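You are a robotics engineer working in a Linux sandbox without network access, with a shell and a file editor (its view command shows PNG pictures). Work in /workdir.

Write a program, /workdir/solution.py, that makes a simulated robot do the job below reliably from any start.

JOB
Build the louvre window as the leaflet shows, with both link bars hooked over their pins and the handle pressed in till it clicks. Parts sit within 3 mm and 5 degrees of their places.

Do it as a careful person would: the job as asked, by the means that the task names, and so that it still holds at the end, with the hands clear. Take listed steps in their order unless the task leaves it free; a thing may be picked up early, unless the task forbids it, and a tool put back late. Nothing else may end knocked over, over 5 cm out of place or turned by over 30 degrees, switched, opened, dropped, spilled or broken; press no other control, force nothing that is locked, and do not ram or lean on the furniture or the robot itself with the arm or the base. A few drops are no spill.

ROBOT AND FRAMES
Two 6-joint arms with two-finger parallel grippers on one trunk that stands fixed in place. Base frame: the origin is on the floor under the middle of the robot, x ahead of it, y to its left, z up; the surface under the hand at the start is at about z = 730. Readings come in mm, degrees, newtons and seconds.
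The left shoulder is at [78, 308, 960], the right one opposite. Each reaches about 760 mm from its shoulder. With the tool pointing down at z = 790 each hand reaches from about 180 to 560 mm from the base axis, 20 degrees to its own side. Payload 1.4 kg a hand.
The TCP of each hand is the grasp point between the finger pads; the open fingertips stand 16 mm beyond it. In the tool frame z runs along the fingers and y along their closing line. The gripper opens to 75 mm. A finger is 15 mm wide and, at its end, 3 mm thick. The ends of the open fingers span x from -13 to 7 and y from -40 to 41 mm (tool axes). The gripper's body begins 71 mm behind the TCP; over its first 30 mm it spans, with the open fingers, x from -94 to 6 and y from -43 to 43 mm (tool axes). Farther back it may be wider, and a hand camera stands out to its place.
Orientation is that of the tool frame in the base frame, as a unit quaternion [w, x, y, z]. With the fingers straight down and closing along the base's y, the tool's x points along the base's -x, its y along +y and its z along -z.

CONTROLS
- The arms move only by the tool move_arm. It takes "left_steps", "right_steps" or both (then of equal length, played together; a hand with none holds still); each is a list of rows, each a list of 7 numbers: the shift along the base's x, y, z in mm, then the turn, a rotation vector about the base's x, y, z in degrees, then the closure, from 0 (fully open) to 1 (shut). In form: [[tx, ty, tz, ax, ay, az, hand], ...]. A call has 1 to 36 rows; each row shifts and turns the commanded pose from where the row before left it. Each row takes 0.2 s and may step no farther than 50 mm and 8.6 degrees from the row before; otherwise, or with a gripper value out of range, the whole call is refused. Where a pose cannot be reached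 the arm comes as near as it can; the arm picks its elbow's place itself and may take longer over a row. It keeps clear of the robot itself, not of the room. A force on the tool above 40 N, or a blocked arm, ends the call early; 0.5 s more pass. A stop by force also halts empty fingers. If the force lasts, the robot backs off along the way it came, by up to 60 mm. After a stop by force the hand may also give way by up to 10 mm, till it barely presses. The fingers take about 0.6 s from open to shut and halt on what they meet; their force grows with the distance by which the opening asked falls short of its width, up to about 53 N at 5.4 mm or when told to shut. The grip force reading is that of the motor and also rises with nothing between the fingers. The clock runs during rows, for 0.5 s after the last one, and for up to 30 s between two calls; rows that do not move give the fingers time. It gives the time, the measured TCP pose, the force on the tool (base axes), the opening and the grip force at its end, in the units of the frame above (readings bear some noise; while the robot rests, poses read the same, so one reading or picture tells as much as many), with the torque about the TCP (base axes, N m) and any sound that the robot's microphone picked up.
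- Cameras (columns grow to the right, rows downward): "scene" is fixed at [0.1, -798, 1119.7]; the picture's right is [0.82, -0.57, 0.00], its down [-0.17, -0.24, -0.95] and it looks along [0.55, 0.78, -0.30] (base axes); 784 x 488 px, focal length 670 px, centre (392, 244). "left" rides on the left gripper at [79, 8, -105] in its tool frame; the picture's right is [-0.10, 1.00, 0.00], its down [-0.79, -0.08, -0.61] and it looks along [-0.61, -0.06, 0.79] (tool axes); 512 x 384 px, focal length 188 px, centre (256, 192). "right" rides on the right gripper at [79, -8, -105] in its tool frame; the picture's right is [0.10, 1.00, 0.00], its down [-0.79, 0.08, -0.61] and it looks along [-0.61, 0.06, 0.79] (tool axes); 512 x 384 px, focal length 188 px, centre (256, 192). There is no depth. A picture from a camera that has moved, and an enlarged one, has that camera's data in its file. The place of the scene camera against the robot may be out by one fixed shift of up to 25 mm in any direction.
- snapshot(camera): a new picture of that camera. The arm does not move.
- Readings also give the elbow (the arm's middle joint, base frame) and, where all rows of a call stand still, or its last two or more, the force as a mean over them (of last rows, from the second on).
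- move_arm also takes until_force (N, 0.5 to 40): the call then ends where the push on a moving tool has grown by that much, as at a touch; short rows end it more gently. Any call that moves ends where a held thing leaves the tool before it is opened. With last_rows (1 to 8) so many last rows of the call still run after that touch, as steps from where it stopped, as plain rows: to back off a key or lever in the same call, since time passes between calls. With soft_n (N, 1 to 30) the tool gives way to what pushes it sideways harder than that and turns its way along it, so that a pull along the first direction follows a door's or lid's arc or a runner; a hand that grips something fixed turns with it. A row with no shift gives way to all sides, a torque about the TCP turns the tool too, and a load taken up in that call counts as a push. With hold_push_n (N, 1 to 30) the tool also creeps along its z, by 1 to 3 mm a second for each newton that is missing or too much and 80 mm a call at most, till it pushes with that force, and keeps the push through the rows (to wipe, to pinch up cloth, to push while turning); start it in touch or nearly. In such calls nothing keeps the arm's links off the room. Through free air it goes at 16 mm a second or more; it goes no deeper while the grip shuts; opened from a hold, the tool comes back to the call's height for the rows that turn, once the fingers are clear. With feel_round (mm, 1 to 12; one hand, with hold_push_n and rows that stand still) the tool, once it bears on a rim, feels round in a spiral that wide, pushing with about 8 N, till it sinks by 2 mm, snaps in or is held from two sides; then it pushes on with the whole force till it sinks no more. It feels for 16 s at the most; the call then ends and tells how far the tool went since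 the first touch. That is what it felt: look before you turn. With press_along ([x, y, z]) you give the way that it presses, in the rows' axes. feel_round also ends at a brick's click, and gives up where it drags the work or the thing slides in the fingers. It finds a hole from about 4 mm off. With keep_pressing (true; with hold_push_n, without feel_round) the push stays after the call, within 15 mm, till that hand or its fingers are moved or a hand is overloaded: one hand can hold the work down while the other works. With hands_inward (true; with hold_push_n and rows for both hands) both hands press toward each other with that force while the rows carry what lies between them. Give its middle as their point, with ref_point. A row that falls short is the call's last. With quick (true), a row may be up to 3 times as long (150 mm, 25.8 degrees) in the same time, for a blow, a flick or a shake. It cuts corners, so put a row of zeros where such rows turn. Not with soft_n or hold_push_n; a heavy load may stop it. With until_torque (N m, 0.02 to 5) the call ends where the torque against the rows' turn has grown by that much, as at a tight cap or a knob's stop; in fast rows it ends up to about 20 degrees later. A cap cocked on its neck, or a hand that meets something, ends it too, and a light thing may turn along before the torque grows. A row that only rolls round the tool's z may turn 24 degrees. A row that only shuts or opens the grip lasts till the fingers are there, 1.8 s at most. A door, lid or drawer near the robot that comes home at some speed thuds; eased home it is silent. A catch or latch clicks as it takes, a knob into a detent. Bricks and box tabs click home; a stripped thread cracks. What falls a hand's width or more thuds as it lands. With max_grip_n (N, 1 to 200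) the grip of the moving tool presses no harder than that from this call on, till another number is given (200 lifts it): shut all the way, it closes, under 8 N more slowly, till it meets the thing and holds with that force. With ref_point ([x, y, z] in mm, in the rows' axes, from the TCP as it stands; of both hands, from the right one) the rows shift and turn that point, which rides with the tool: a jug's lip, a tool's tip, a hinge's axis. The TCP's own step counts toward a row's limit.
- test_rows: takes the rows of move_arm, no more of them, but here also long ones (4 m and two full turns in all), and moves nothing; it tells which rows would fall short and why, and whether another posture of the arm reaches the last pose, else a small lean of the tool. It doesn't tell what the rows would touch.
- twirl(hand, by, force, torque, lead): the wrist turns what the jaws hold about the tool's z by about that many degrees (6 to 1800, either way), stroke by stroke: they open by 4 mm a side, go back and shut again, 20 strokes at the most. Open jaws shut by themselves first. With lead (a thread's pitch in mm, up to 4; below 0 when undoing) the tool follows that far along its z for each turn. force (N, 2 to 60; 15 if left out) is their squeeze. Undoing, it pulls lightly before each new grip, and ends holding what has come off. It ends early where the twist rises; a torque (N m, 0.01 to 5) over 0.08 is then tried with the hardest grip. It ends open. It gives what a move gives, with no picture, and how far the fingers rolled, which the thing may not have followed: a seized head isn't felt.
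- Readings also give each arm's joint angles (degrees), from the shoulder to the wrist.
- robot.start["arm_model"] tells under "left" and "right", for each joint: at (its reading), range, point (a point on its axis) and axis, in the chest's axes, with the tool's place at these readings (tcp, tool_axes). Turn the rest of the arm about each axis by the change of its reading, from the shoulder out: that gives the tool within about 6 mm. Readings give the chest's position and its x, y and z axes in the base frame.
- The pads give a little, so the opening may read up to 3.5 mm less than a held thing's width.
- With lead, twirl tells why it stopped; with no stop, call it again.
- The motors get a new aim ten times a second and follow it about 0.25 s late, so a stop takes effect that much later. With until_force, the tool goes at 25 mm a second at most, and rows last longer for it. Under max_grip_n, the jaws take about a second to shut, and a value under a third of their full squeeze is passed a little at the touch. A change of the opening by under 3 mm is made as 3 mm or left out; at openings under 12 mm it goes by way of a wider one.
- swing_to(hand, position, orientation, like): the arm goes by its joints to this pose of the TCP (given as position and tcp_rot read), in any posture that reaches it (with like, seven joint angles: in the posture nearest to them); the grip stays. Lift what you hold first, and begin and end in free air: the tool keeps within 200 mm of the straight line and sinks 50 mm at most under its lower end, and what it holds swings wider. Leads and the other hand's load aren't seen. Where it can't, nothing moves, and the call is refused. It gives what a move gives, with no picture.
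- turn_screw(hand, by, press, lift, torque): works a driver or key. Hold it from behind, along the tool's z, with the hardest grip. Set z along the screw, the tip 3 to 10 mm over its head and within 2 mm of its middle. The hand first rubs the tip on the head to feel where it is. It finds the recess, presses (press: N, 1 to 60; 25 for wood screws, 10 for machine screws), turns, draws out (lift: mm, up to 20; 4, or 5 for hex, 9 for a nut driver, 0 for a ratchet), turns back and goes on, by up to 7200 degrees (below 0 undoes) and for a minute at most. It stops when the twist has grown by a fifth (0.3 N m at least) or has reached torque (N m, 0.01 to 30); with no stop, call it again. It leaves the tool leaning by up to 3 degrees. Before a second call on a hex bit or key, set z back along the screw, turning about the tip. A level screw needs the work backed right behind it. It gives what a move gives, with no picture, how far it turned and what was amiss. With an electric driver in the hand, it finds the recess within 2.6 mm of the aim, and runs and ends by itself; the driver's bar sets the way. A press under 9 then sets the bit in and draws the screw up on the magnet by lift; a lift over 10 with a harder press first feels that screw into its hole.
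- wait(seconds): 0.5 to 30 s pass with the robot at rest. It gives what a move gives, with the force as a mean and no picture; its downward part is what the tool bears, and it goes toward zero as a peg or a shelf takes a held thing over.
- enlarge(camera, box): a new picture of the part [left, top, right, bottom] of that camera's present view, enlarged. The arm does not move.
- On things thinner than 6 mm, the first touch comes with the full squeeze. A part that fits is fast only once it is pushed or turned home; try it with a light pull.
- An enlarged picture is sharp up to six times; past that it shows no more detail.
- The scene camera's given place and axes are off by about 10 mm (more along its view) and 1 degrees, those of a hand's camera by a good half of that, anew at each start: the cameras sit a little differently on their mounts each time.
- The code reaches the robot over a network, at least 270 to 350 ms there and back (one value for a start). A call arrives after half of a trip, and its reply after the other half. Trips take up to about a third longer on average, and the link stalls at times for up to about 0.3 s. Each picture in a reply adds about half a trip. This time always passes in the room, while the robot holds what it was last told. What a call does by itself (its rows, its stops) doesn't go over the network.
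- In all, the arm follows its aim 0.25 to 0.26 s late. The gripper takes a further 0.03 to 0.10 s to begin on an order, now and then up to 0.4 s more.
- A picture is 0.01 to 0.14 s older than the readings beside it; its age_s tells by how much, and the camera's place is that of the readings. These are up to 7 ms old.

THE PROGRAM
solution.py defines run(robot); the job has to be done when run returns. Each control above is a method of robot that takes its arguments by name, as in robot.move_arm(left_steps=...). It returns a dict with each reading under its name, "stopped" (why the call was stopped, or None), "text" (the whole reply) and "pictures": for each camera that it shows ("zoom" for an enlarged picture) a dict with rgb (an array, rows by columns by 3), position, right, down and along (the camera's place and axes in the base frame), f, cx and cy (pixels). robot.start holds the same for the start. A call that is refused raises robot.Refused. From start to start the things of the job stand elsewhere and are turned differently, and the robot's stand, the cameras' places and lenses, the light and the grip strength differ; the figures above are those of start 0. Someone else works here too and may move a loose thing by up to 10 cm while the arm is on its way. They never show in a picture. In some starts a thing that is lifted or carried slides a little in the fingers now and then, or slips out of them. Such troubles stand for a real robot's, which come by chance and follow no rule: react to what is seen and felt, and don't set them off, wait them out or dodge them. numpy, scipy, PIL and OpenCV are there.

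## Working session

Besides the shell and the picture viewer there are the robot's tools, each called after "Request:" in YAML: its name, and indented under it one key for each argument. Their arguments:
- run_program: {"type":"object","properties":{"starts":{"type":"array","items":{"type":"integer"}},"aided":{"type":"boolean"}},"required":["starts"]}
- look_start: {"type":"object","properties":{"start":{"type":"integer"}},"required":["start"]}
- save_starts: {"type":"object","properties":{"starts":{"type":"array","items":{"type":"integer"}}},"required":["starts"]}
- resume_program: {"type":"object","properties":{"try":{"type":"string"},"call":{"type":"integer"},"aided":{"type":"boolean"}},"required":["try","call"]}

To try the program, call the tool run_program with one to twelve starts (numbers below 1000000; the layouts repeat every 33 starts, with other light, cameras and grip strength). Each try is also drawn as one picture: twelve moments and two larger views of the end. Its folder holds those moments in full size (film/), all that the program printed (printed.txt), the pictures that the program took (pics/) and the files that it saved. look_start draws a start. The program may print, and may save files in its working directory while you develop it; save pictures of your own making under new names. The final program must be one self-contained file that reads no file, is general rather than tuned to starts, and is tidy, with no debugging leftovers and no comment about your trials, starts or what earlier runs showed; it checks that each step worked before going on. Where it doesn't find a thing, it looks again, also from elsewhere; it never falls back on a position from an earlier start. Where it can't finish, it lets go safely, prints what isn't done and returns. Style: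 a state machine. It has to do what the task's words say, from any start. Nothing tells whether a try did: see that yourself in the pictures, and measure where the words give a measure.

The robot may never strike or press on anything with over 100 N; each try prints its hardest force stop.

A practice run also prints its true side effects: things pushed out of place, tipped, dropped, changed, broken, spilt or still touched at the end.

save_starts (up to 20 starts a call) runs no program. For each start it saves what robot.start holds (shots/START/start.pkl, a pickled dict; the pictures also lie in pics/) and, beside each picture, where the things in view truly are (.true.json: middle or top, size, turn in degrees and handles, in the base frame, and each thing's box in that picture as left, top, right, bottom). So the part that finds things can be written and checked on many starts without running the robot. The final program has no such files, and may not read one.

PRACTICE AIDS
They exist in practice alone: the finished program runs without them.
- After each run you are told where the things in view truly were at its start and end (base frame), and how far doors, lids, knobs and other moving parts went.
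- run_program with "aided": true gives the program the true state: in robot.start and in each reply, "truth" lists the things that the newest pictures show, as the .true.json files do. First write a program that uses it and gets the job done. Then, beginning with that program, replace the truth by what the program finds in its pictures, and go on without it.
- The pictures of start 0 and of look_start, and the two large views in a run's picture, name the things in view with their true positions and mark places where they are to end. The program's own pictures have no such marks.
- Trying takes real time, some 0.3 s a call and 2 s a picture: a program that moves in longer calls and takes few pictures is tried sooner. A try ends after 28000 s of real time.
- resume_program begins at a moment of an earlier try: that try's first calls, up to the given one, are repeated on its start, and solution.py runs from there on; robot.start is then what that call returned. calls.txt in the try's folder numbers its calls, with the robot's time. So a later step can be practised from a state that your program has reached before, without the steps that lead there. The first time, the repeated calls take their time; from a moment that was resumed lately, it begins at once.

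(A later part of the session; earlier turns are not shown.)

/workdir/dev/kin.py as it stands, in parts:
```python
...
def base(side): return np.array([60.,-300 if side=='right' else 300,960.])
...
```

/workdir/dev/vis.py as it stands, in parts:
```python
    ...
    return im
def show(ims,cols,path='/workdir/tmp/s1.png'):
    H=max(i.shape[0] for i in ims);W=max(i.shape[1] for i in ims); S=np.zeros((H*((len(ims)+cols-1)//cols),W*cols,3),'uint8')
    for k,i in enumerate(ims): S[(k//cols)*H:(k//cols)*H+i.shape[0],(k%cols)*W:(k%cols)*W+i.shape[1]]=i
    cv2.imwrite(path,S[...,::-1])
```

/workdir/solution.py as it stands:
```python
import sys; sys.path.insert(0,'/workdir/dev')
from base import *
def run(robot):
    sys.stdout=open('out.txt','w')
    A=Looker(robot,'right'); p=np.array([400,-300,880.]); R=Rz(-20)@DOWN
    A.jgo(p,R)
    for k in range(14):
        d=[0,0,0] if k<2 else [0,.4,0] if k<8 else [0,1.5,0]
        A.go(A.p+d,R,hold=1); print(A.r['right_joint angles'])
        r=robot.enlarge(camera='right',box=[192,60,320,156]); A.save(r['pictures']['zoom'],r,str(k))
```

```bash
mkdir -p /workdir/src; cd /workdir/src; cat > a_geometry.py <<'E'
"""Builds the louvre window: six clips, three slats, two link bars and the handle, in the leaflet's order.

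The hand cameras find the frame, and every sight of it also calibrates the arms. Each part is found by fitting
its model to the pictures, picked up, passed from hand to hand where reach or grip call for it, lined up by
eye and pressed home. Lengths are in mm, angles in degrees; a pose is a 4 x 4 matrix in the base frame.
"""
import itertools
import re

import cv2
import numpy as np
from scipy.spatial import ConvexHull
from scipy.spatial.distance import cdist
from scipy.spatial.transform import Rotation

TABLE = 730.0
UP = np.array([0.0, 0.0, 1.0])


class Setback(Exception):
    """A step did not work; the state machine decides how to go on."""


# ---------------------------------------------------------------- geometry

def norm(v):
    return np.linalg.norm(v, axis=-1)


def unit(v):
    v = np.asarray(v, float)
    return v / (norm(v)[..., None] + 1e-12)


def pose(R=np.eye(3), p=(0, 0, 0)):
    T = np.zeros(np.broadcast_shapes(np.shape(R)[:-2], np.shape(p)[:-1]) + (4, 4))
    T[..., :3, :3], T[..., :3, 3], T[..., 3, 3] = R, p, 1
    return T


def shift(x, y, z):
    return pose(p=np.stack(np.broadcast_arrays(x, y, z), -1))


def turn(axis, degrees):
    """Turns about "x", "y" or "z", as poses."""
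    k, a = "xyz".index(axis), np.radians(degrees)
    i, j = (k + 1) % 3, (k + 2) % 3
    T = np.zeros(np.shape(a) + (4, 4))
    T[..., k, k] = T[..., 3, 3] = 1
    T[..., i, i] = T[..., j, j] = np.cos(a)
    T[..., j, i], T[..., i, j] = np.sin(a), -np.sin(a)
    return T


def inv(T):
    R = np.swapaxes(T[..., :3, :3], -1, -2)
    return pose(R, -(R @ T[..., :3, 3:])[..., 0])


def put(T, points):
    """Points given in the axes of a pose (or of several), in the outer axes."""
    points = np.asarray(points, float)
    origin = T[..., :3, 3] if points.ndim == 1 else T[..., None, :3, 3]
    return points @ np.swapaxes(T[..., :3, :3], -1, -2) + origin


def nudge(T, step, about=None):
    """The pose shifted by step[:3] and turned by the rotation vector step[3:]."""
    step = np.asarray(step, float)
    about = T[..., :3, 3] if about is None else about
    R = Rotation.from_rotvec(step[..., 3:], degrees=True).as_matrix()
    return pose(R @ T[..., :3, :3], about + (R @ (T[..., :3, 3] - about)[..., None])[..., 0] + step[..., :3])


def gap(A, B):
    """The step that nudges B onto A."""
    R = A[..., :3, :3] @ np.swapaxes(B[..., :3, :3], -1, -2)
    return np.concatenate([A[..., :3, 3] - B[..., :3, 3], Rotation.from_matrix(R).as_rotvec(degrees=True)], -1)


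def heading(z, x, p=(0, 0, 0)):
    """Poses with this z axis whose x axis is as near to x as it can be."""
    z = unit(z)
    y = unit(np.cross(z, x))
    return pose(np.stack(np.broadcast_arrays(np.cross(y, z), y, z), -1), p)


def grid(*axes):
    """All combinations of the given values, as one array for each."""
    return [a.ravel().astype(float) for a in np.meshgrid(*axes, indexing="ij")]


def block(x, y, z):
    return np.stack(grid(x, y, z), -1)


def rod(axis, centre, rings, sides=24):
    """Corners of a round body along "x" or "z"; rings are (place on the axis, radius)."""
    a = np.arange(sides) * 2 * np.pi / sides
    corners = np.vstack([np.c_[centre[0] + r * np.cos(a), centre[1] + r * np.sin(a), np.full(sides, h)]
                         for h, r in rings])
    return corners[:, [2, 0, 1]] if axis == "x" else corners


def beads(a, b, radius, spacing=None):
    """Balls (x, y, z, radius) in a row from a to b."""
    count = int(np.ceil(norm(np.subtract(b, a)) / (spacing or radius))) + 1
    return np.c_[np.linspace(a, b, count), np.full(count, radius)]


def carry(T, balls):
    centres = put(T, balls[:, :3])
    return np.concatenate([centres, np.broadcast_to(balls[:, 3:], centres.shape[:-1] + (1,))], -1)


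class Shape:
    """A body made of convex solids, with points along its edges and along lines drawn on its faces."""

    def __init__(self, solids, spacing, lines=(), boxes=None):
        self.solids = [np.asarray(corners, float) for corners in solids]
        self.boxes = np.array([[np.min(c, 0), np.max(c, 0)] for c in boxes or self.solids])
        self.centre = (self.boxes[:, 0].min(0) + self.boxes[:, 1].max(0)) / 2
        self.radius = norm(np.vstack(self.solids) - self.centre).max()
        self.planes, rows = [], []
        for k, corners in enumerate(self.solids):
            hull = ConvexHull(corners)
            faces = hull.equations
            self.planes.append(faces[np.unique(faces.round(5), axis=0, return_index=True)[1]])
            for i, (triangle, neighbours) in enumerate(zip(hull.simplices, hull.neighbors)):
                for corner, j in enumerate(neighbours):
                    cosine = faces[i, :3] @ faces[j, :3]
                    if j > i and cosine < 0.99999:
                        a, b = corners[np.delete(triangle, corner)]
                        rows += self.along(a, b, spacing, faces[i, :3], faces[j, :3], cosine > 0.9, k)
        for line, normal in lines:
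            for a, b in zip(line[:-1], line[1:]):
                rows += self.along(np.array(a, float), np.array(b, float), spacing / 2, normal, normal, False, -1)
        rows = np.array(rows)
        points, one, two = rows[:, :3], rows[:, 6:9], rows[:, 9:12]
        buried = self.holds(points + 0.05 * unit(one + two))
        for a, b in ((one, two), (two, one)):
            beside = points + 0.05 * unit(b - a * np.sum(a * b, 1, keepdims=True))
            buried |= self.holds(beside - 0.05 * a) & ~self.holds(beside + 0.05 * a) & (rows[:, 13] >= 0)
        rows = rows[~buried]
        self.points, self.tangents, self.normals = rows[:, :3], rows[:, 3:6], rows[:, 6:12].reshape(-1, 2, 3)
        self.round, self.solid, self.length = rows[:, 12] > 0, rows[:, 13].astype(int), rows[:, 14]

    @staticmethod
    def along(a, b, spacing, one, two, is_round, solid):
        length = norm(b - a)
        n = max(1, round(length / spacing))
        return [[*(a + (b - a) * (i + 0.5) / n), *unit(b - a), *one, *two, is_round, solid, length / n]
                for i in range(n)]

    def holds(self, points):
        return np.any([(points @ E[:, :3].T + E[:, 3] < 0).all(1) for E in self.planes], 0)

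    def hides(self, eye, points):
        """Which of the points the body hides from the eye."""
        hidden, rays = np.zeros(len(points), bool), points - eye
        end = 1 - 0.3 / norm(rays)
        for E in self.planes:
            slope = rays @ E[:, :3].T
            t = -(E[:, :3] @ eye + E[:, 3] + 0.02) / np.where(np.abs(slope) < 1e-9, 1e-9, slope)
            hidden |= np.where(slope < 0, t, 0).max(1, initial=0) < np.minimum(np.where(slope < 0, 9, t).min(1), end)
        return hidden

    def seen(self, eye):
        """The edge points that the eye sees, and which of them lie on a rim."""
        facing = np.einsum("nj,nkj->nk", eye - self.points, self.normals) > 0
        rim = facing[:, 0] != facing[:, 1]
        index = np.flatnonzero(np.where(self.round, rim, facing.any(1)))
        index = index[~self.hides(eye, self.points[index])]
        return index, rim[index]


class Thing:
    """A shape at a pose."""

    def __init__(self, shape, T):
        self.shape, self.T = shape, T

    @property
    def centre(self):
        return put(self.T, self.shape.centre)

    def distance(self, points):
        """How far the points lie outside the thing's boxes."""
        local = put(inv(self.T), points)[:, None]
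        out = np.maximum(self.shape.boxes[:, 0] - local, local - self.shape.boxes[:, 1])
        return (norm(np.maximum(out, 0)) + np.minimum(out.max(2), 0)).min(1)


E
cat > c_arm.py <<'E'
# ---------------------------------------------------------------- the arms

UPPER_ARM, FOREARM, WRIST, ELBOW_BEND = 264.0, 252.24, 73.9, 13.76
WRIST_TO_TCP = np.array([44.0, 0.0, 166.3])
JOINT_LOW = np.array([-148, -88, 2, -88, 2, -118.0])
JOINT_HIGH = np.array([173, 118, 175, 88, 178, 118.0])
FULL_OPENING = 75.0
FINGER_Z = (-50, -42, -32, -26, -13, -6, 16)
FINGER_BACK = (-100, -80, -55, -48, -33, -27, -7)
FINGER_THICKNESS = (24, 20, 15, 12, 8.5, 7, 3)
LINK_BALLS = (beads((0, 0, 60), (0, 0, UPPER_ARM), 42),
              beads((0, 0, 0), (0, 0, FOREARM - 40), 46),
              np.vstack([beads((0, 0, 0), (0, 0, WRIST), 38), beads((-25, 0, WRIST), (-70, 0, WRIST), 37)]))
PALM_BALLS = np.vstack([beads((-44, 0, -100), (-44, 0, -170), 32), beads((0, 0, -125), (70, 0, -125), 8)]
                       + [beads((-84, y, -68), (-10, y, -68), 20) for y in (-24, 0, 24)])


def finger_balls():
    """Balls that fill the finger on the tool's +y side, with its pad at y = 0."""
    rows, z = [], 14.3
    while z > FINGER_Z[0]:
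        r = np.interp(z, FINGER_Z, FINGER_THICKNESS) / 2
        rows.append(beads((6.5 - r, r, z), (np.interp(z, FINGER_Z, FINGER_BACK) + 1.3 * r, r, z), r + 0.3, 2 * r))
        z -= 1.9 * r
    return np.vstack(rows)


FINGER_BALLS = finger_balls()


def camera_pose(picture):
    axes = np.array([picture["right"], picture["down"], picture["along"]]).T
    return pose(Rotation.from_matrix(axes).as_matrix(), picture["position"])


class Arm:
    """One arm: its kinematics, the errors of its readings, and what it holds.

    Plans are made in true joint angles; the motors' readings differ from those by an offset and a sag.
    """

    def __init__(self, side, start):
        self.side, self.sign = side, 1 if side == "right" else -1
        self.base = shift(60, -300 * self.sign, start["chest position"][2])
        self.errors = np.zeros(16)      # joint offsets (6), sag of joints 2 to 5 (4), the camera's mount (6)
        self.held, self.closure = None, 0.0
        self.read(start)
        self.aim = self.motors.copy()
        self.drawn_mount = inv(self.fk(self.motors)) @ camera_pose(start["pictures"][side])

    def links(self, q):
        """Poses of the upper arm, forearm, wrist and tool."""
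        q = np.moveaxis(q, -1, 0)
        upper = self.base @ turn("z", self.sign * q[0]) @ shift(20, 0, 0) @ turn("y", q[1])
        fore = upper @ shift(0, 0, UPPER_ARM) @ turn("y", q[2] - ELBOW_BEND)
        wrist = fore @ shift(0, 0, FOREARM) @ turn("y", q[3] + ELBOW_BEND)
        roll = turn("x", self.sign * (q[4] - 90)) @ turn("z", self.sign * q[5])
        return upper, fore, wrist, wrist @ shift(0, 0, WRIST) @ roll @ shift(*WRIST_TO_TCP)

    def fk(self, q):
        return self.links(q)[3]

    def ik(self, T, margin=2.0):
        """Joint angles for tool poses; NaN where the arm can't get there with this many degrees to spare."""
        wrist = put(T, -WRIST_TO_TCP) - self.base[:3, 3]
        azimuth = np.degrees(np.arctan2(wrist[..., 1], wrist[..., 0]))
        M = turn("z", -azimuth) @ T
        pitch = np.arctan2(M[..., 0, 2], M[..., 2, 2]) % (2 * np.pi)
        out = norm(wrist[..., :2]) - 20 - WRIST * np.sin(pitch)
        up = wrist[..., 2] - WRIST * np.cos(pitch)
        cosine = (out ** 2 + up ** 2 - UPPER_ARM ** 2 - FOREARM ** 2) / (2 * UPPER_ARM * FOREARM)
        bend = np.arccos(np.clip(cosine, -1, 1))
        lift = np.arctan2(out, up) - np.arctan2(FOREARM * np.sin(bend), UPPER_ARM + FOREARM * np.cos(bend))
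        q = np.degrees(np.stack([self.sign * np.radians(azimuth), lift, bend, pitch - lift - bend,
                                 self.sign * np.arcsin(np.clip(-M[..., 1, 2], -1, 1)),
                                 self.sign * np.arctan2(M[..., 1, 0], M[..., 1, 1])], -1))
        q += [0, 0, ELBOW_BEND, -ELBOW_BEND, 90, 0]
        return np.where((self.room(q) > margin)[..., None], q, np.nan)

    def room(self, q):
        """Degrees left to the nearest joint limit, or to a nearly straight elbow."""
        motors = q - self.errors[:6]
        limits = np.minimum(motors - JOINT_LOW, JOINT_HIGH - motors).min(-1)
        return np.minimum(limits, (motors[..., 2] - ELBOW_BEND - 14) / 2)

    def gravity(self, q):
        """Rough torques (N m) of the arm's weight on its joints."""
        a, b, c = (np.radians(q[..., 1:k].sum(-1) - bend) for k, bend in ((2, 0), (3, ELBOW_BEND), (4, 0)))
        side = np.radians(q[..., 4] - 90)
        wrist = np.sin(c) * (0.96 + 0.48 * np.cos(side))
        elbow = wrist + 5.1 * np.sin(b)
        return np.stack([0 * a, elbow + 8.2 * np.sin(a), elbow, wrist, -0.48 * np.sin(side) * np.cos(c), 0 * a], -1)

    def deflection(self, q, errors=None):
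        """True joint angles less the motors' readings."""
        errors = self.errors if errors is None else errors
        sag = np.concatenate([errors[..., :1] * 0, errors[..., 6:10], errors[..., :1] * 0], -1)
        return errors[..., :6] + sag * (self.gravity(q) - [0, 7, 5, 0, 0, 0])

    def friction(self, q):
        """Degrees by which each joint trails its command."""
        return [0.2, 0.25, 0.2, 0.3, 0.3, 0.3] + np.abs(self.gravity(q)) * [0, 0.06, 0.03, 0, 0, 0]

    def mount(self, errors=None):
        return self.drawn_mount @ nudge(np.eye(4), (self.errors if errors is None else errors)[..., 10:])

    def camera(self, motors, errors=None):
        return self.fk(motors + self.deflection(motors, errors)) @ self.mount(errors)

    @property
    def q(self):
        return self.motors + self.deflection(self.motors)

    @property
    def tool(self):
        return self.fk(self.q)

    def read(self, reply):
        """Takes over the readings; the finer pose reading sharpens the joint angles."""
        q = np.delete(reply[self.side + "_joint angles"], 2)
        axes = Rotation.from_quat(np.roll(reply[self.side + "_tcp_rot"], -1)).as_matrix()
        T, trust = self.fk(q), np.array([1, 1, 1, 1.6, 1.6, 1.6]) / 0.1
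        J = gap(self.fk(q + 0.01 * np.eye(6)), T).T * trust[:, None] / 0.01
        miss = gap(pose(axes, reply[self.side + "_position"]), T) * trust
        self.motors = q + np.linalg.solve(J.T @ J + np.eye(6) / 0.04 ** 2, J.T @ miss)
        self.opening = reply[self.side + "_width"]
        self.force = np.array(reply.get(self.side + "_mean force", reply[self.side + "_contact_force"]))

    def hand_balls(self, opening):
        """The gripper and its camera as balls in the tool's axes."""
        finger = FINGER_BALLS + [0, opening / 2, 0, 0]
        return np.vstack([finger, finger * [1, -1, 1, 1], PALM_BALLS, [88, -8 * self.sign, -122, 19]])

    def balls(self, q, opening):
        *links, tool = self.links(q)
        return np.concatenate([carry(tool, self.hand_balls(opening))]
                              + [carry(T, balls) for T, balls in zip(links, LINK_BALLS)], -2)


E
cat > d_vision.py <<'E'
# ---------------------------------------------------------------- fitting models to pictures

CAMERA_DOUBT = np.array([1.0, 1.0, 1.0, 0.2, 0.2, 0.2])


def sample(image, pixels):
    flat = pixels.astype(np.float32).reshape(len(pixels), -1, 2)
    values = cv2.remap(image, flat[..., 0], flat[..., 1], cv2.INTER_LINEAR, borderMode=cv2.BORDER_REPLICATE)
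    return values.reshape(pixels.shape[:-1] + image.shape[2:])


class View:
    """A hand camera's picture, with the camera's pose and the depth at which the robot blocks each pixel."""

    def __init__(self, picture, arm, balls):
        self.arm, self.motors, self.rgb = arm, arm.motors, picture["rgb"]
        self.f, self.c = picture["f"], np.array([picture["cx"], picture["cy"]]) - 0.5
        self.T = arm.camera(self.motors)
        self.blocked = np.full(self.rgb.shape[:2], 9999, np.uint16)
        balls = carry(inv(self.T), balls)
        a = np.linspace(0, 2 * np.pi, 12, endpoint=False)
        ring = np.c_[np.cos(a), np.sin(a), 0 * a]
        for ball in balls[np.argsort(-norm(balls[:, :3]))]:
            centre, r = ball[:3], ball[3] * 1.05 + 1
            if centre[2] > 5 and norm(centre) > 1.3 * r:
                rim = put(heading(centre, [1, 0, 0], centre), ring * r / np.sqrt(1 - (r / norm(centre)) ** 2))
                corners = np.clip(rim[:, :2] / np.maximum(rim[:, 2:], 2) * self.f + self.c, -9000, 9000)
                cv2.fillConvexPoly(self.blocked, corners.round().astype(np.int32), int(norm(centre) - r))

    @property
    def eye(self):
        return self.T[:3, 3]

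    @property
    def image(self):
        return self.rgb.astype(np.float32)

    def pixels(self, points):
        local = (points - self.eye) @ self.T[:3, :3]
        return local[..., :2] / np.maximum(local[..., 2:], 1) * self.f + self.c

    def rays(self, pixels):
        return unit(np.concatenate([(pixels - self.c) / self.f, np.ones(pixels.shape[:-1] + (1,))], -1)
                    @ self.T[:3, :3].T)

    def shows(self, points, pixels=None):
        """Which points lie in the picture and are not behind the robot."""
        pixels = self.pixels(points) if pixels is None else pixels
        inside = ((pixels > 2) & (pixels < np.array(self.blocked.shape[::-1]) - 3)).all(-1)
        inside &= (points - self.eye) @ self.T[:3, 2] > 20
        index = np.where(inside[..., None], pixels, 0).round().astype(int)
        return inside & (self.blocked[index[..., 1], index[..., 0]] > norm(points - self.eye))


class Outline:
    """The edge points of a thing that a view should show, and where it does show edges near them."""

    def __init__(self, view, thing, others=()):
        shape, T = thing.shape, thing.T
        index, rim = shape.seen(put(inv(T), view.eye))
        points = put(T, shape.points[index])
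        keep = view.shows(points)
        for other in others:
            if other is not thing and keep.any():
                offset, rays = other.centre - view.eye, unit(points - view.eye)
                near = keep & (offset @ offset - (rays @ offset) ** 2 < other.shape.radius ** 2)
                keep[near] = ~other.shape.hides(put(inv(other.T), view.eye), put(inv(other.T), points[near]))
        self.view, self.thing, self.index, self.rim = view, thing, index[keep], rim[keep]
        self.project()

    def project(self):
        view, shape, T = self.view, self.thing.shape, self.thing.T
        self.points = put(T, shape.points[self.index])
        self.pixels = view.pixels(self.points)
        along = view.pixels(self.points + shape.tangents[self.index] @ T[:3, :3].T) - self.pixels
        outward = view.pixels(self.points + unit(shape.normals[self.index].sum(1)) @ T[:3, :3].T) - self.pixels
        self.normals = unit(along)[:, ::-1] * [-1, 1]
        self.normals *= np.where(np.sum(outward * self.normals, 1) < 0, -1, 1)[:, None]
        self.scale = view.f / np.maximum((self.points - view.eye) @ view.T[:3, 2], 20)
        self.length = norm(along) * shape.length[self.index]

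    def search(self, image, reach):
        """Finds the best edge within reach (mm) across each point: its offset in pixels and its strength."""
        self.reach = reach = max(1.5, reach * np.median(self.scale))
        step = max(0.5, reach / 16)
        offsets = np.arange(-np.ceil(reach / step) - 2, np.ceil(reach / step) + 3) * step
        along = self.normals[:, ::-1] * [-1, 1] * np.clip(self.length, 1, 9)[:, None] / 3
        across = self.pixels[:, None] + offsets[:, None] * self.normals[:, None]
        profile = sum(sample(image, across + k * along[:, None]) for k in (-1, 0, 1)) / 3
        slope = norm(profile[:, 2:] - profile[:, :-2]) * (4.6 / np.sqrt(profile.mean((1, 2)) + 4))[:, None]
        slope[:, 1:-1] = slope[:, 1:-1] / 2 + (slope[:, 2:] + slope[:, :-2]) / 4
        a, b, c = slope[:, :-2], slope[:, 1:-1], slope[:, 2:]
        merit = ((b >= a) & (b > c) & (b > 2.5)) * np.minimum(b, 25) ** 0.7 * np.exp(-(offsets[2:-2] / reach) ** 2)
        best = np.arange(len(merit)), merit.argmax(1)
        a, b, c = a[best], b[best], c[best]
        self.offset = offsets[2:-2][best[1]] + step / 2 * np.clip((a - c) / np.minimum(a - 2 * b + c, -1e-6), -1, 1)
        self.strength = np.where(merit[best] > 0, np.minimum(b / 12, 1), 0)

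    def equations(self):
        """Normal equations for a nudge of the thing about the base's origin."""
        view = self.view
        local = (self.points - view.eye) @ view.T[:3, :3]
        pull = np.c_[self.normals, -np.sum(self.normals * local[:, :2], 1) / local[:, 2]] @ view.T[:3, :3].T
        J = np.c_[pull, np.radians(np.cross(self.points, pull))] * self.scale[:, None]
        share = np.minimum(self.length / self.scale / 10, 1) / (0.4 ** 2 + (0.25 * self.scale) ** 2)
        weight = share * self.strength / (1 + (self.offset / (0.4 * self.reach)) ** 2) ** 2
        return J.T @ (J * weight[:, None]), J.T @ (weight * self.offset)

    def support(self):
        """The length of outline (mm) that has an edge right on it, and the whole length."""
        length = self.length / self.scale * np.where(self.rim, 1, 0.5)
        on = np.exp(-self.offset ** 2 / (0.8 ** 2 + (0.5 * self.scale) ** 2)) * np.minimum(2 * self.strength, 1)
        return np.array([length @ on, length.sum()])


def about_origin(point):
    """Maps a nudge about a point to the same nudge about the base's origin."""
    A = np.eye(6)
    A[:3, 3:] = np.radians(np.cross(point, np.eye(3))).T
    return A


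class Belief:
    """Where a view or thing is thought to be, and how surely: doubts are along the axes given (or the base's).

    With an anchor, the belief rides along with that view, as a held part does with its hand's camera.
    """

    def __init__(self, item, doubt, axes=np.eye(3), anchor=None):
        self.item, self.anchor = item, anchor
        self.pivot = item.shape.centre if isinstance(item, Thing) else np.zeros(3)
        self.guess = (inv(anchor.T) if anchor else np.eye(4)) @ item.T @ shift(*self.pivot)
        axes = np.kron(np.eye(2), axes)
        self.weight = axes @ np.diag(1 / np.square(doubt)) @ axes.T

    @property
    def point(self):
        return put(self.item.T, self.pivot)

    def miss(self):
        return gap(self.item.T @ shift(*self.pivot), self.anchor.T @ self.guess if self.anchor else self.guess)


def adjust(views, things, beliefs, reaches, others=()):
    """Moves the views and things that have a belief till the things' edges lie on those in the pictures.

    Returns the outlines as they end. The others only hide things.
    """
    slot = {id(belief.item): slice(6 * k, 6 * k + 6) for k, belief in enumerate(beliefs)}
    images, outlines = {id(view): view.image for view in views}, []
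    for k, reach in enumerate([*reaches, reaches[-1]]):
        if k % 2 == 0:
            outlines = [Outline(view, thing, [*things, *others]) for view in views for thing in things]
            outlines = [outline for outline in outlines if len(outline.index) > 3]
        for outline in outlines:
            outline.project()
            outline.search(images[id(outline.view)], reach)
        if k == len(reaches) or not beliefs:
            break
        levers = {id(belief.item): about_origin(belief.point) for belief in beliefs}
        H, g = np.zeros((6 * len(beliefs),) * 2), np.zeros(6 * len(beliefs))
        for belief in beliefs:
            J = np.zeros((6, len(g)))
            J[:, slot[id(belief.item)]] = np.eye(6)
            if id(belief.anchor) in slot:
                J[:, slot[id(belief.anchor)]] = -about_origin(-belief.point) @ levers[id(belief.anchor)]
            H, g = H + J.T @ belief.weight @ J, g - J.T @ belief.weight @ belief.miss()
        for outline in outlines:
            J = np.zeros((6, len(g)))
            for item, sign in ((outline.thing, 1), (outline.view, -1)):
                if id(item) in slot:
                    J[:, slot[id(item)]] = sign * levers[id(item)]
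            A, b = outline.equations()
            H, g = H + J.T @ A @ J, g + J.T @ b
        step = np.linalg.solve(H, g)
        for belief in beliefs:
            belief.item.T = nudge(belief.item.T, step[slot[id(belief.item)]], belief.point)
    return outlines


def support(outlines, thing=None):
    """The share of a thing's outline that the pictures bear out, and the length (mm) they bear out."""
    on, whole = sum((o.support() for o in outlines if thing in (None, o.thing)), np.zeros(2))
    return on / max(whole, 20), on


def plan_slopes(view, height, centre, span, cell):
    """Colour slopes along x and y of the picture as laid on a level plane, and which cells it shows."""
    steps = np.arange(-span, span + cell / 2, cell)
    points = np.stack(np.broadcast_arrays(centre[0] + steps[None], centre[1] + steps[:, None], height), -1)
    pixels, shown = view.pixels(points), view.shows(points)
    blur = max(0.3, 0.4 * cell * view.f / norm(view.eye - np.r_[centre[:2], height]))
    plan = np.sqrt(sample(cv2.GaussianBlur(view.image, (0, 0), blur), pixels) + 4)
    shown = cv2.erode(shown.astype(np.float32), np.ones((3, 3)))
    return [cv2.Sobel(plan, -1, *order) * shown[..., None] / 8 for order in ((1, 0), (0, 1))], shown


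def sweep(views, shape, height, centre, span, yaws, cell=3.0, slack=1.0, count=6):
    """The likeliest places for an upright thing, by its level edges at this height above the table."""
    level = (np.abs(shape.points[:, 2] - height) < 2.1) & (np.abs(shape.tangents[:, :2]).max(1) > 0.99)
    half = int(norm(shape.points[level, :2]).max() / cell) + 2
    span = span + half * cell
    plans = [plan_slopes(view, TABLE + height, centre, span, cell) for view in views]
    cover, found = np.maximum(sum(shown for _, shown in plans), 1), []
    for yaw in yaws:
        T, score = turn("z", yaw), 0
        slopes = [[norm(gx * T[0, k] + gy * T[1, k]) for k in (0, 1)] for (gx, gy), _ in plans]
        for k in (0, 1):
            edge = sum(np.clip(slope[k] - slope[1 - k], 0, 0.6) for slope in slopes) / cover
            edge = cv2.GaussianBlur(edge, (0, 0), slack) - cv2.GaussianBlur(edge, (0, 0), 4 * slack)
            mine = level & (np.abs(shape.tangents[:, k]) < 0.1)
            cells = (put(T, shape.points[mine])[:, :2] / cell).round().astype(int) + half
            kernel = np.zeros((2 * half + 1,) * 2, np.float32)
            np.add.at(kernel, (cells[:, 1], cells[:, 0]), shape.length[mine])
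            score = score + cv2.filter2D(edge.astype(np.float32), -1, kernel, borderType=cv2.BORDER_CONSTANT)
        score = score[half:-half, half:-half]
        for _ in range(3):
            _, best, _, (i, j) = cv2.minMaxLoc(score)
            x, y = centre[:2] + (np.array([i, j]) + half) * cell - span
            found.append((best, shift(x, y, TABLE) @ T))
            score[max(j - 3, 0):j + 4, max(i - 3, 0):i + 4] = -np.inf
    places = []
    for _, T in sorted(found, key=lambda pair: -pair[0]):
        if len(places) < count and all(norm(gap(T, other) * [1, 1, 1, 2, 2, 2]) > 4 * cell for other in places):
            places.append(T)
    return places


E
cd /workdir; cat > src/b_models.py <<'E'
# ---------------------------------------------------------------- the parts, each in its own axes

JAMB, SOCKET_X, SOCKET_PITCH, FRAME_TOP = 107.0, 119.0, 88.0, 44.0
BUSH, BUSH_TOP = (139.0, -44.0), 62.0


def loop(x, y, z):
    return [(x[0], y[0], z), (x[1], y[0], z), (x[1], y[1], z), (x[0], y[1], z), (x[0], y[0], z)], UP


def frame_shape():
    """Origin on the table under its middle, +x toward the jamb with the bush."""
    high = (0, FRAME_TOP)
    solids = [block((s * 128, s * 150), (-153, 153), high) for s in (-1, 1)]
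    solids += [block((-128, 128), (s * 135, s * 153), high) for s in (-1, 1)]
    solids += [block((s * 110, s * 128), (-135, 135), high) for s in (-1, 1)]
    solids += [rod("z", BUSH, [(FRAME_TOP, 9.5), (BUSH_TOP, 9.5)])]
    lines = [loop((x - 4, x + 4), (y - 8, y + 8), FRAME_TOP)
             for x in (-SOCKET_X, SOCKET_X) for y in (-SOCKET_PITCH, 0, SOCKET_PITCH)]
    lines += [([(s * 128, -135, FRAME_TOP), (s * 128, 135, FRAME_TOP)], UP) for s in (-1, 1)]
    hole = rod("z", BUSH, [(BUSH_TOP, 5)], 12)
    return Shape(solids, 8, lines + [(np.vstack([hole, hole[:1]]), UP)])


FRAME = frame_shape()


E
cat > build.py <<'E'
"""python build.py [final] [extra.py]: concatenates src/*.py into solution.py (dev lines end with #DEV)."""
import sys,glob
def text(final=False,extra=()):
    s=''.join(open(f).read() for f in sorted(glob.glob('/workdir/src/[a-z]_*.py')))
    if final: s=''.join(l for l in s.splitlines(True) if not l.rstrip().endswith('#DEV'))
    else: s='import sys; sys.path.insert(0,"/workdir/dev"); import dbg\n'+s
    return s.rstrip()+'\n'+''.join('\n\n'+open(f).read() for f in extra)
if __name__=='__main__':
    open('/workdir/solution.py','w').write(text('final' in sys.argv,[a for a in sys.argv[1:] if a.endswith('.py')]))
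E
cat > dev/S.py <<'E'
import sys; sys.path.insert(0,'/workdir')
import build as _b
exec(compile(_b.text(),'/workdir/tmp/_all.py','exec'),globals()); open('/workdir/tmp/_all.py','w').write(_b.text())
np.set_printoptions(suppress=True,linewidth=200,precision=2)
E
cat > dev/dbg.py <<'E'
import numpy as np, cv2, pickle, sys, os, time
def draw(view,outlines=(),scale=2,gam=0.7,mask=False,text=None):
    im=(255*(view.rgb/255.)**gam).astype('uint8')
    if mask: im[view.blocked<9999]=(im[view.blocked<9999]*.6+[90,0,0]).astype('uint8')
    im=cv2.resize(im,None,fx=scale,fy=scale,interpolation=cv2.INTER_CUBIC)
    for o in outlines:
        if o.view is not view: continue
        good=np.exp(-o.offset**2/(0.8**2+(0.5*o.scale)**2))*np.minimum(2*o.strength,1)>.4 if hasattr(o,'offset') else np.ones(len(o.pixels),bool)
        for p,g in zip((o.pixels+.5)*scale-.5,good): cv2.circle(im,tuple(int(round(a*16)) for a in p),int(8+4*scale),(0,255,0) if g else (255,0,255),-1,cv2.LINE_AA,4)
    if text: cv2.putText(im,text,(4,14),0,.45,(255,255,0),1,cv2.LINE_AA)
    return im
def show(ims,cols,path='/workdir/tmp/s1.png'):
    H=max(i.shape[0] for i in ims);W=max(i.shape[1] for i in ims); S=np.zeros((H*((len(ims)+cols-1)//cols),W*cols,3),'uint8')
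    for k,i in enumerate(ims): S[(k//cols)*H:(k//cols)*H+i.shape[0],(k%cols)*W:(k%cols)*W+i.shape[1]]=i
    cv2.imwrite(path,S[...,::-1])
E
cat > tmp/t1.py <<'E'
import sys,pickle,time; sys.path.insert(0,'dev')
from S import *
E=[]
for k in list(range(36))+[66,67]:
    s=pickle.load(open(f'shots/{k}/start.pkl','rb'))
    for side in('left','right'):
        a=Arm(side,s); E.append(np.r_[a.tool[:3,3]-s[side+'_position'],np.abs(a.ik(a.tool,-9)-a.q).max(),a.drawn_mount[:3,3]*[1,a.sign,1],s['chest position'][2]])
E=np.array(E); print(E.mean(0),E.std(0),len(a.balls(a.q,75)))
print(a.drawn_mount.round(4))
ims=[]
for k in (0,6):
    s=pickle.load(open(f'shots/{k}/start.pkl','rb')); A=[Arm(side,s) for side in('left','right')]; B=np.vstack([a.balls(a.q,75) for a in A])
    t=time.time(); v=View(s['pictures']['right'],A[1],B); print(time.time()-t); ims.append(dbg.draw(v,scale=1.5,mask=True))
    class C: motors=0; camera=lambda m: camera_pose(s['pictures']['scene'])
    ims.append(dbg.draw(View(s['pictures']['scene'],C,B),scale=1,mask=True))
dbg.show(ims,2)
E
python tmp/t1.py
```

```text
[  -0.01   -0.      0.03    0.     79.22   -7.73 -104.31  960.01] [0.04 0.04 0.04 0.   0.84 0.55 0.73 0.1 ] 148
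[[   0.1    -0.79   -0.61   79.1 ]
 [   1.      0.08    0.06   -8.05]
 [  -0.     -0.61    0.79 -104.07]
 [   0.      0.      0.      1.  ]]
0.23601245880126953
0.1934521198272705
```

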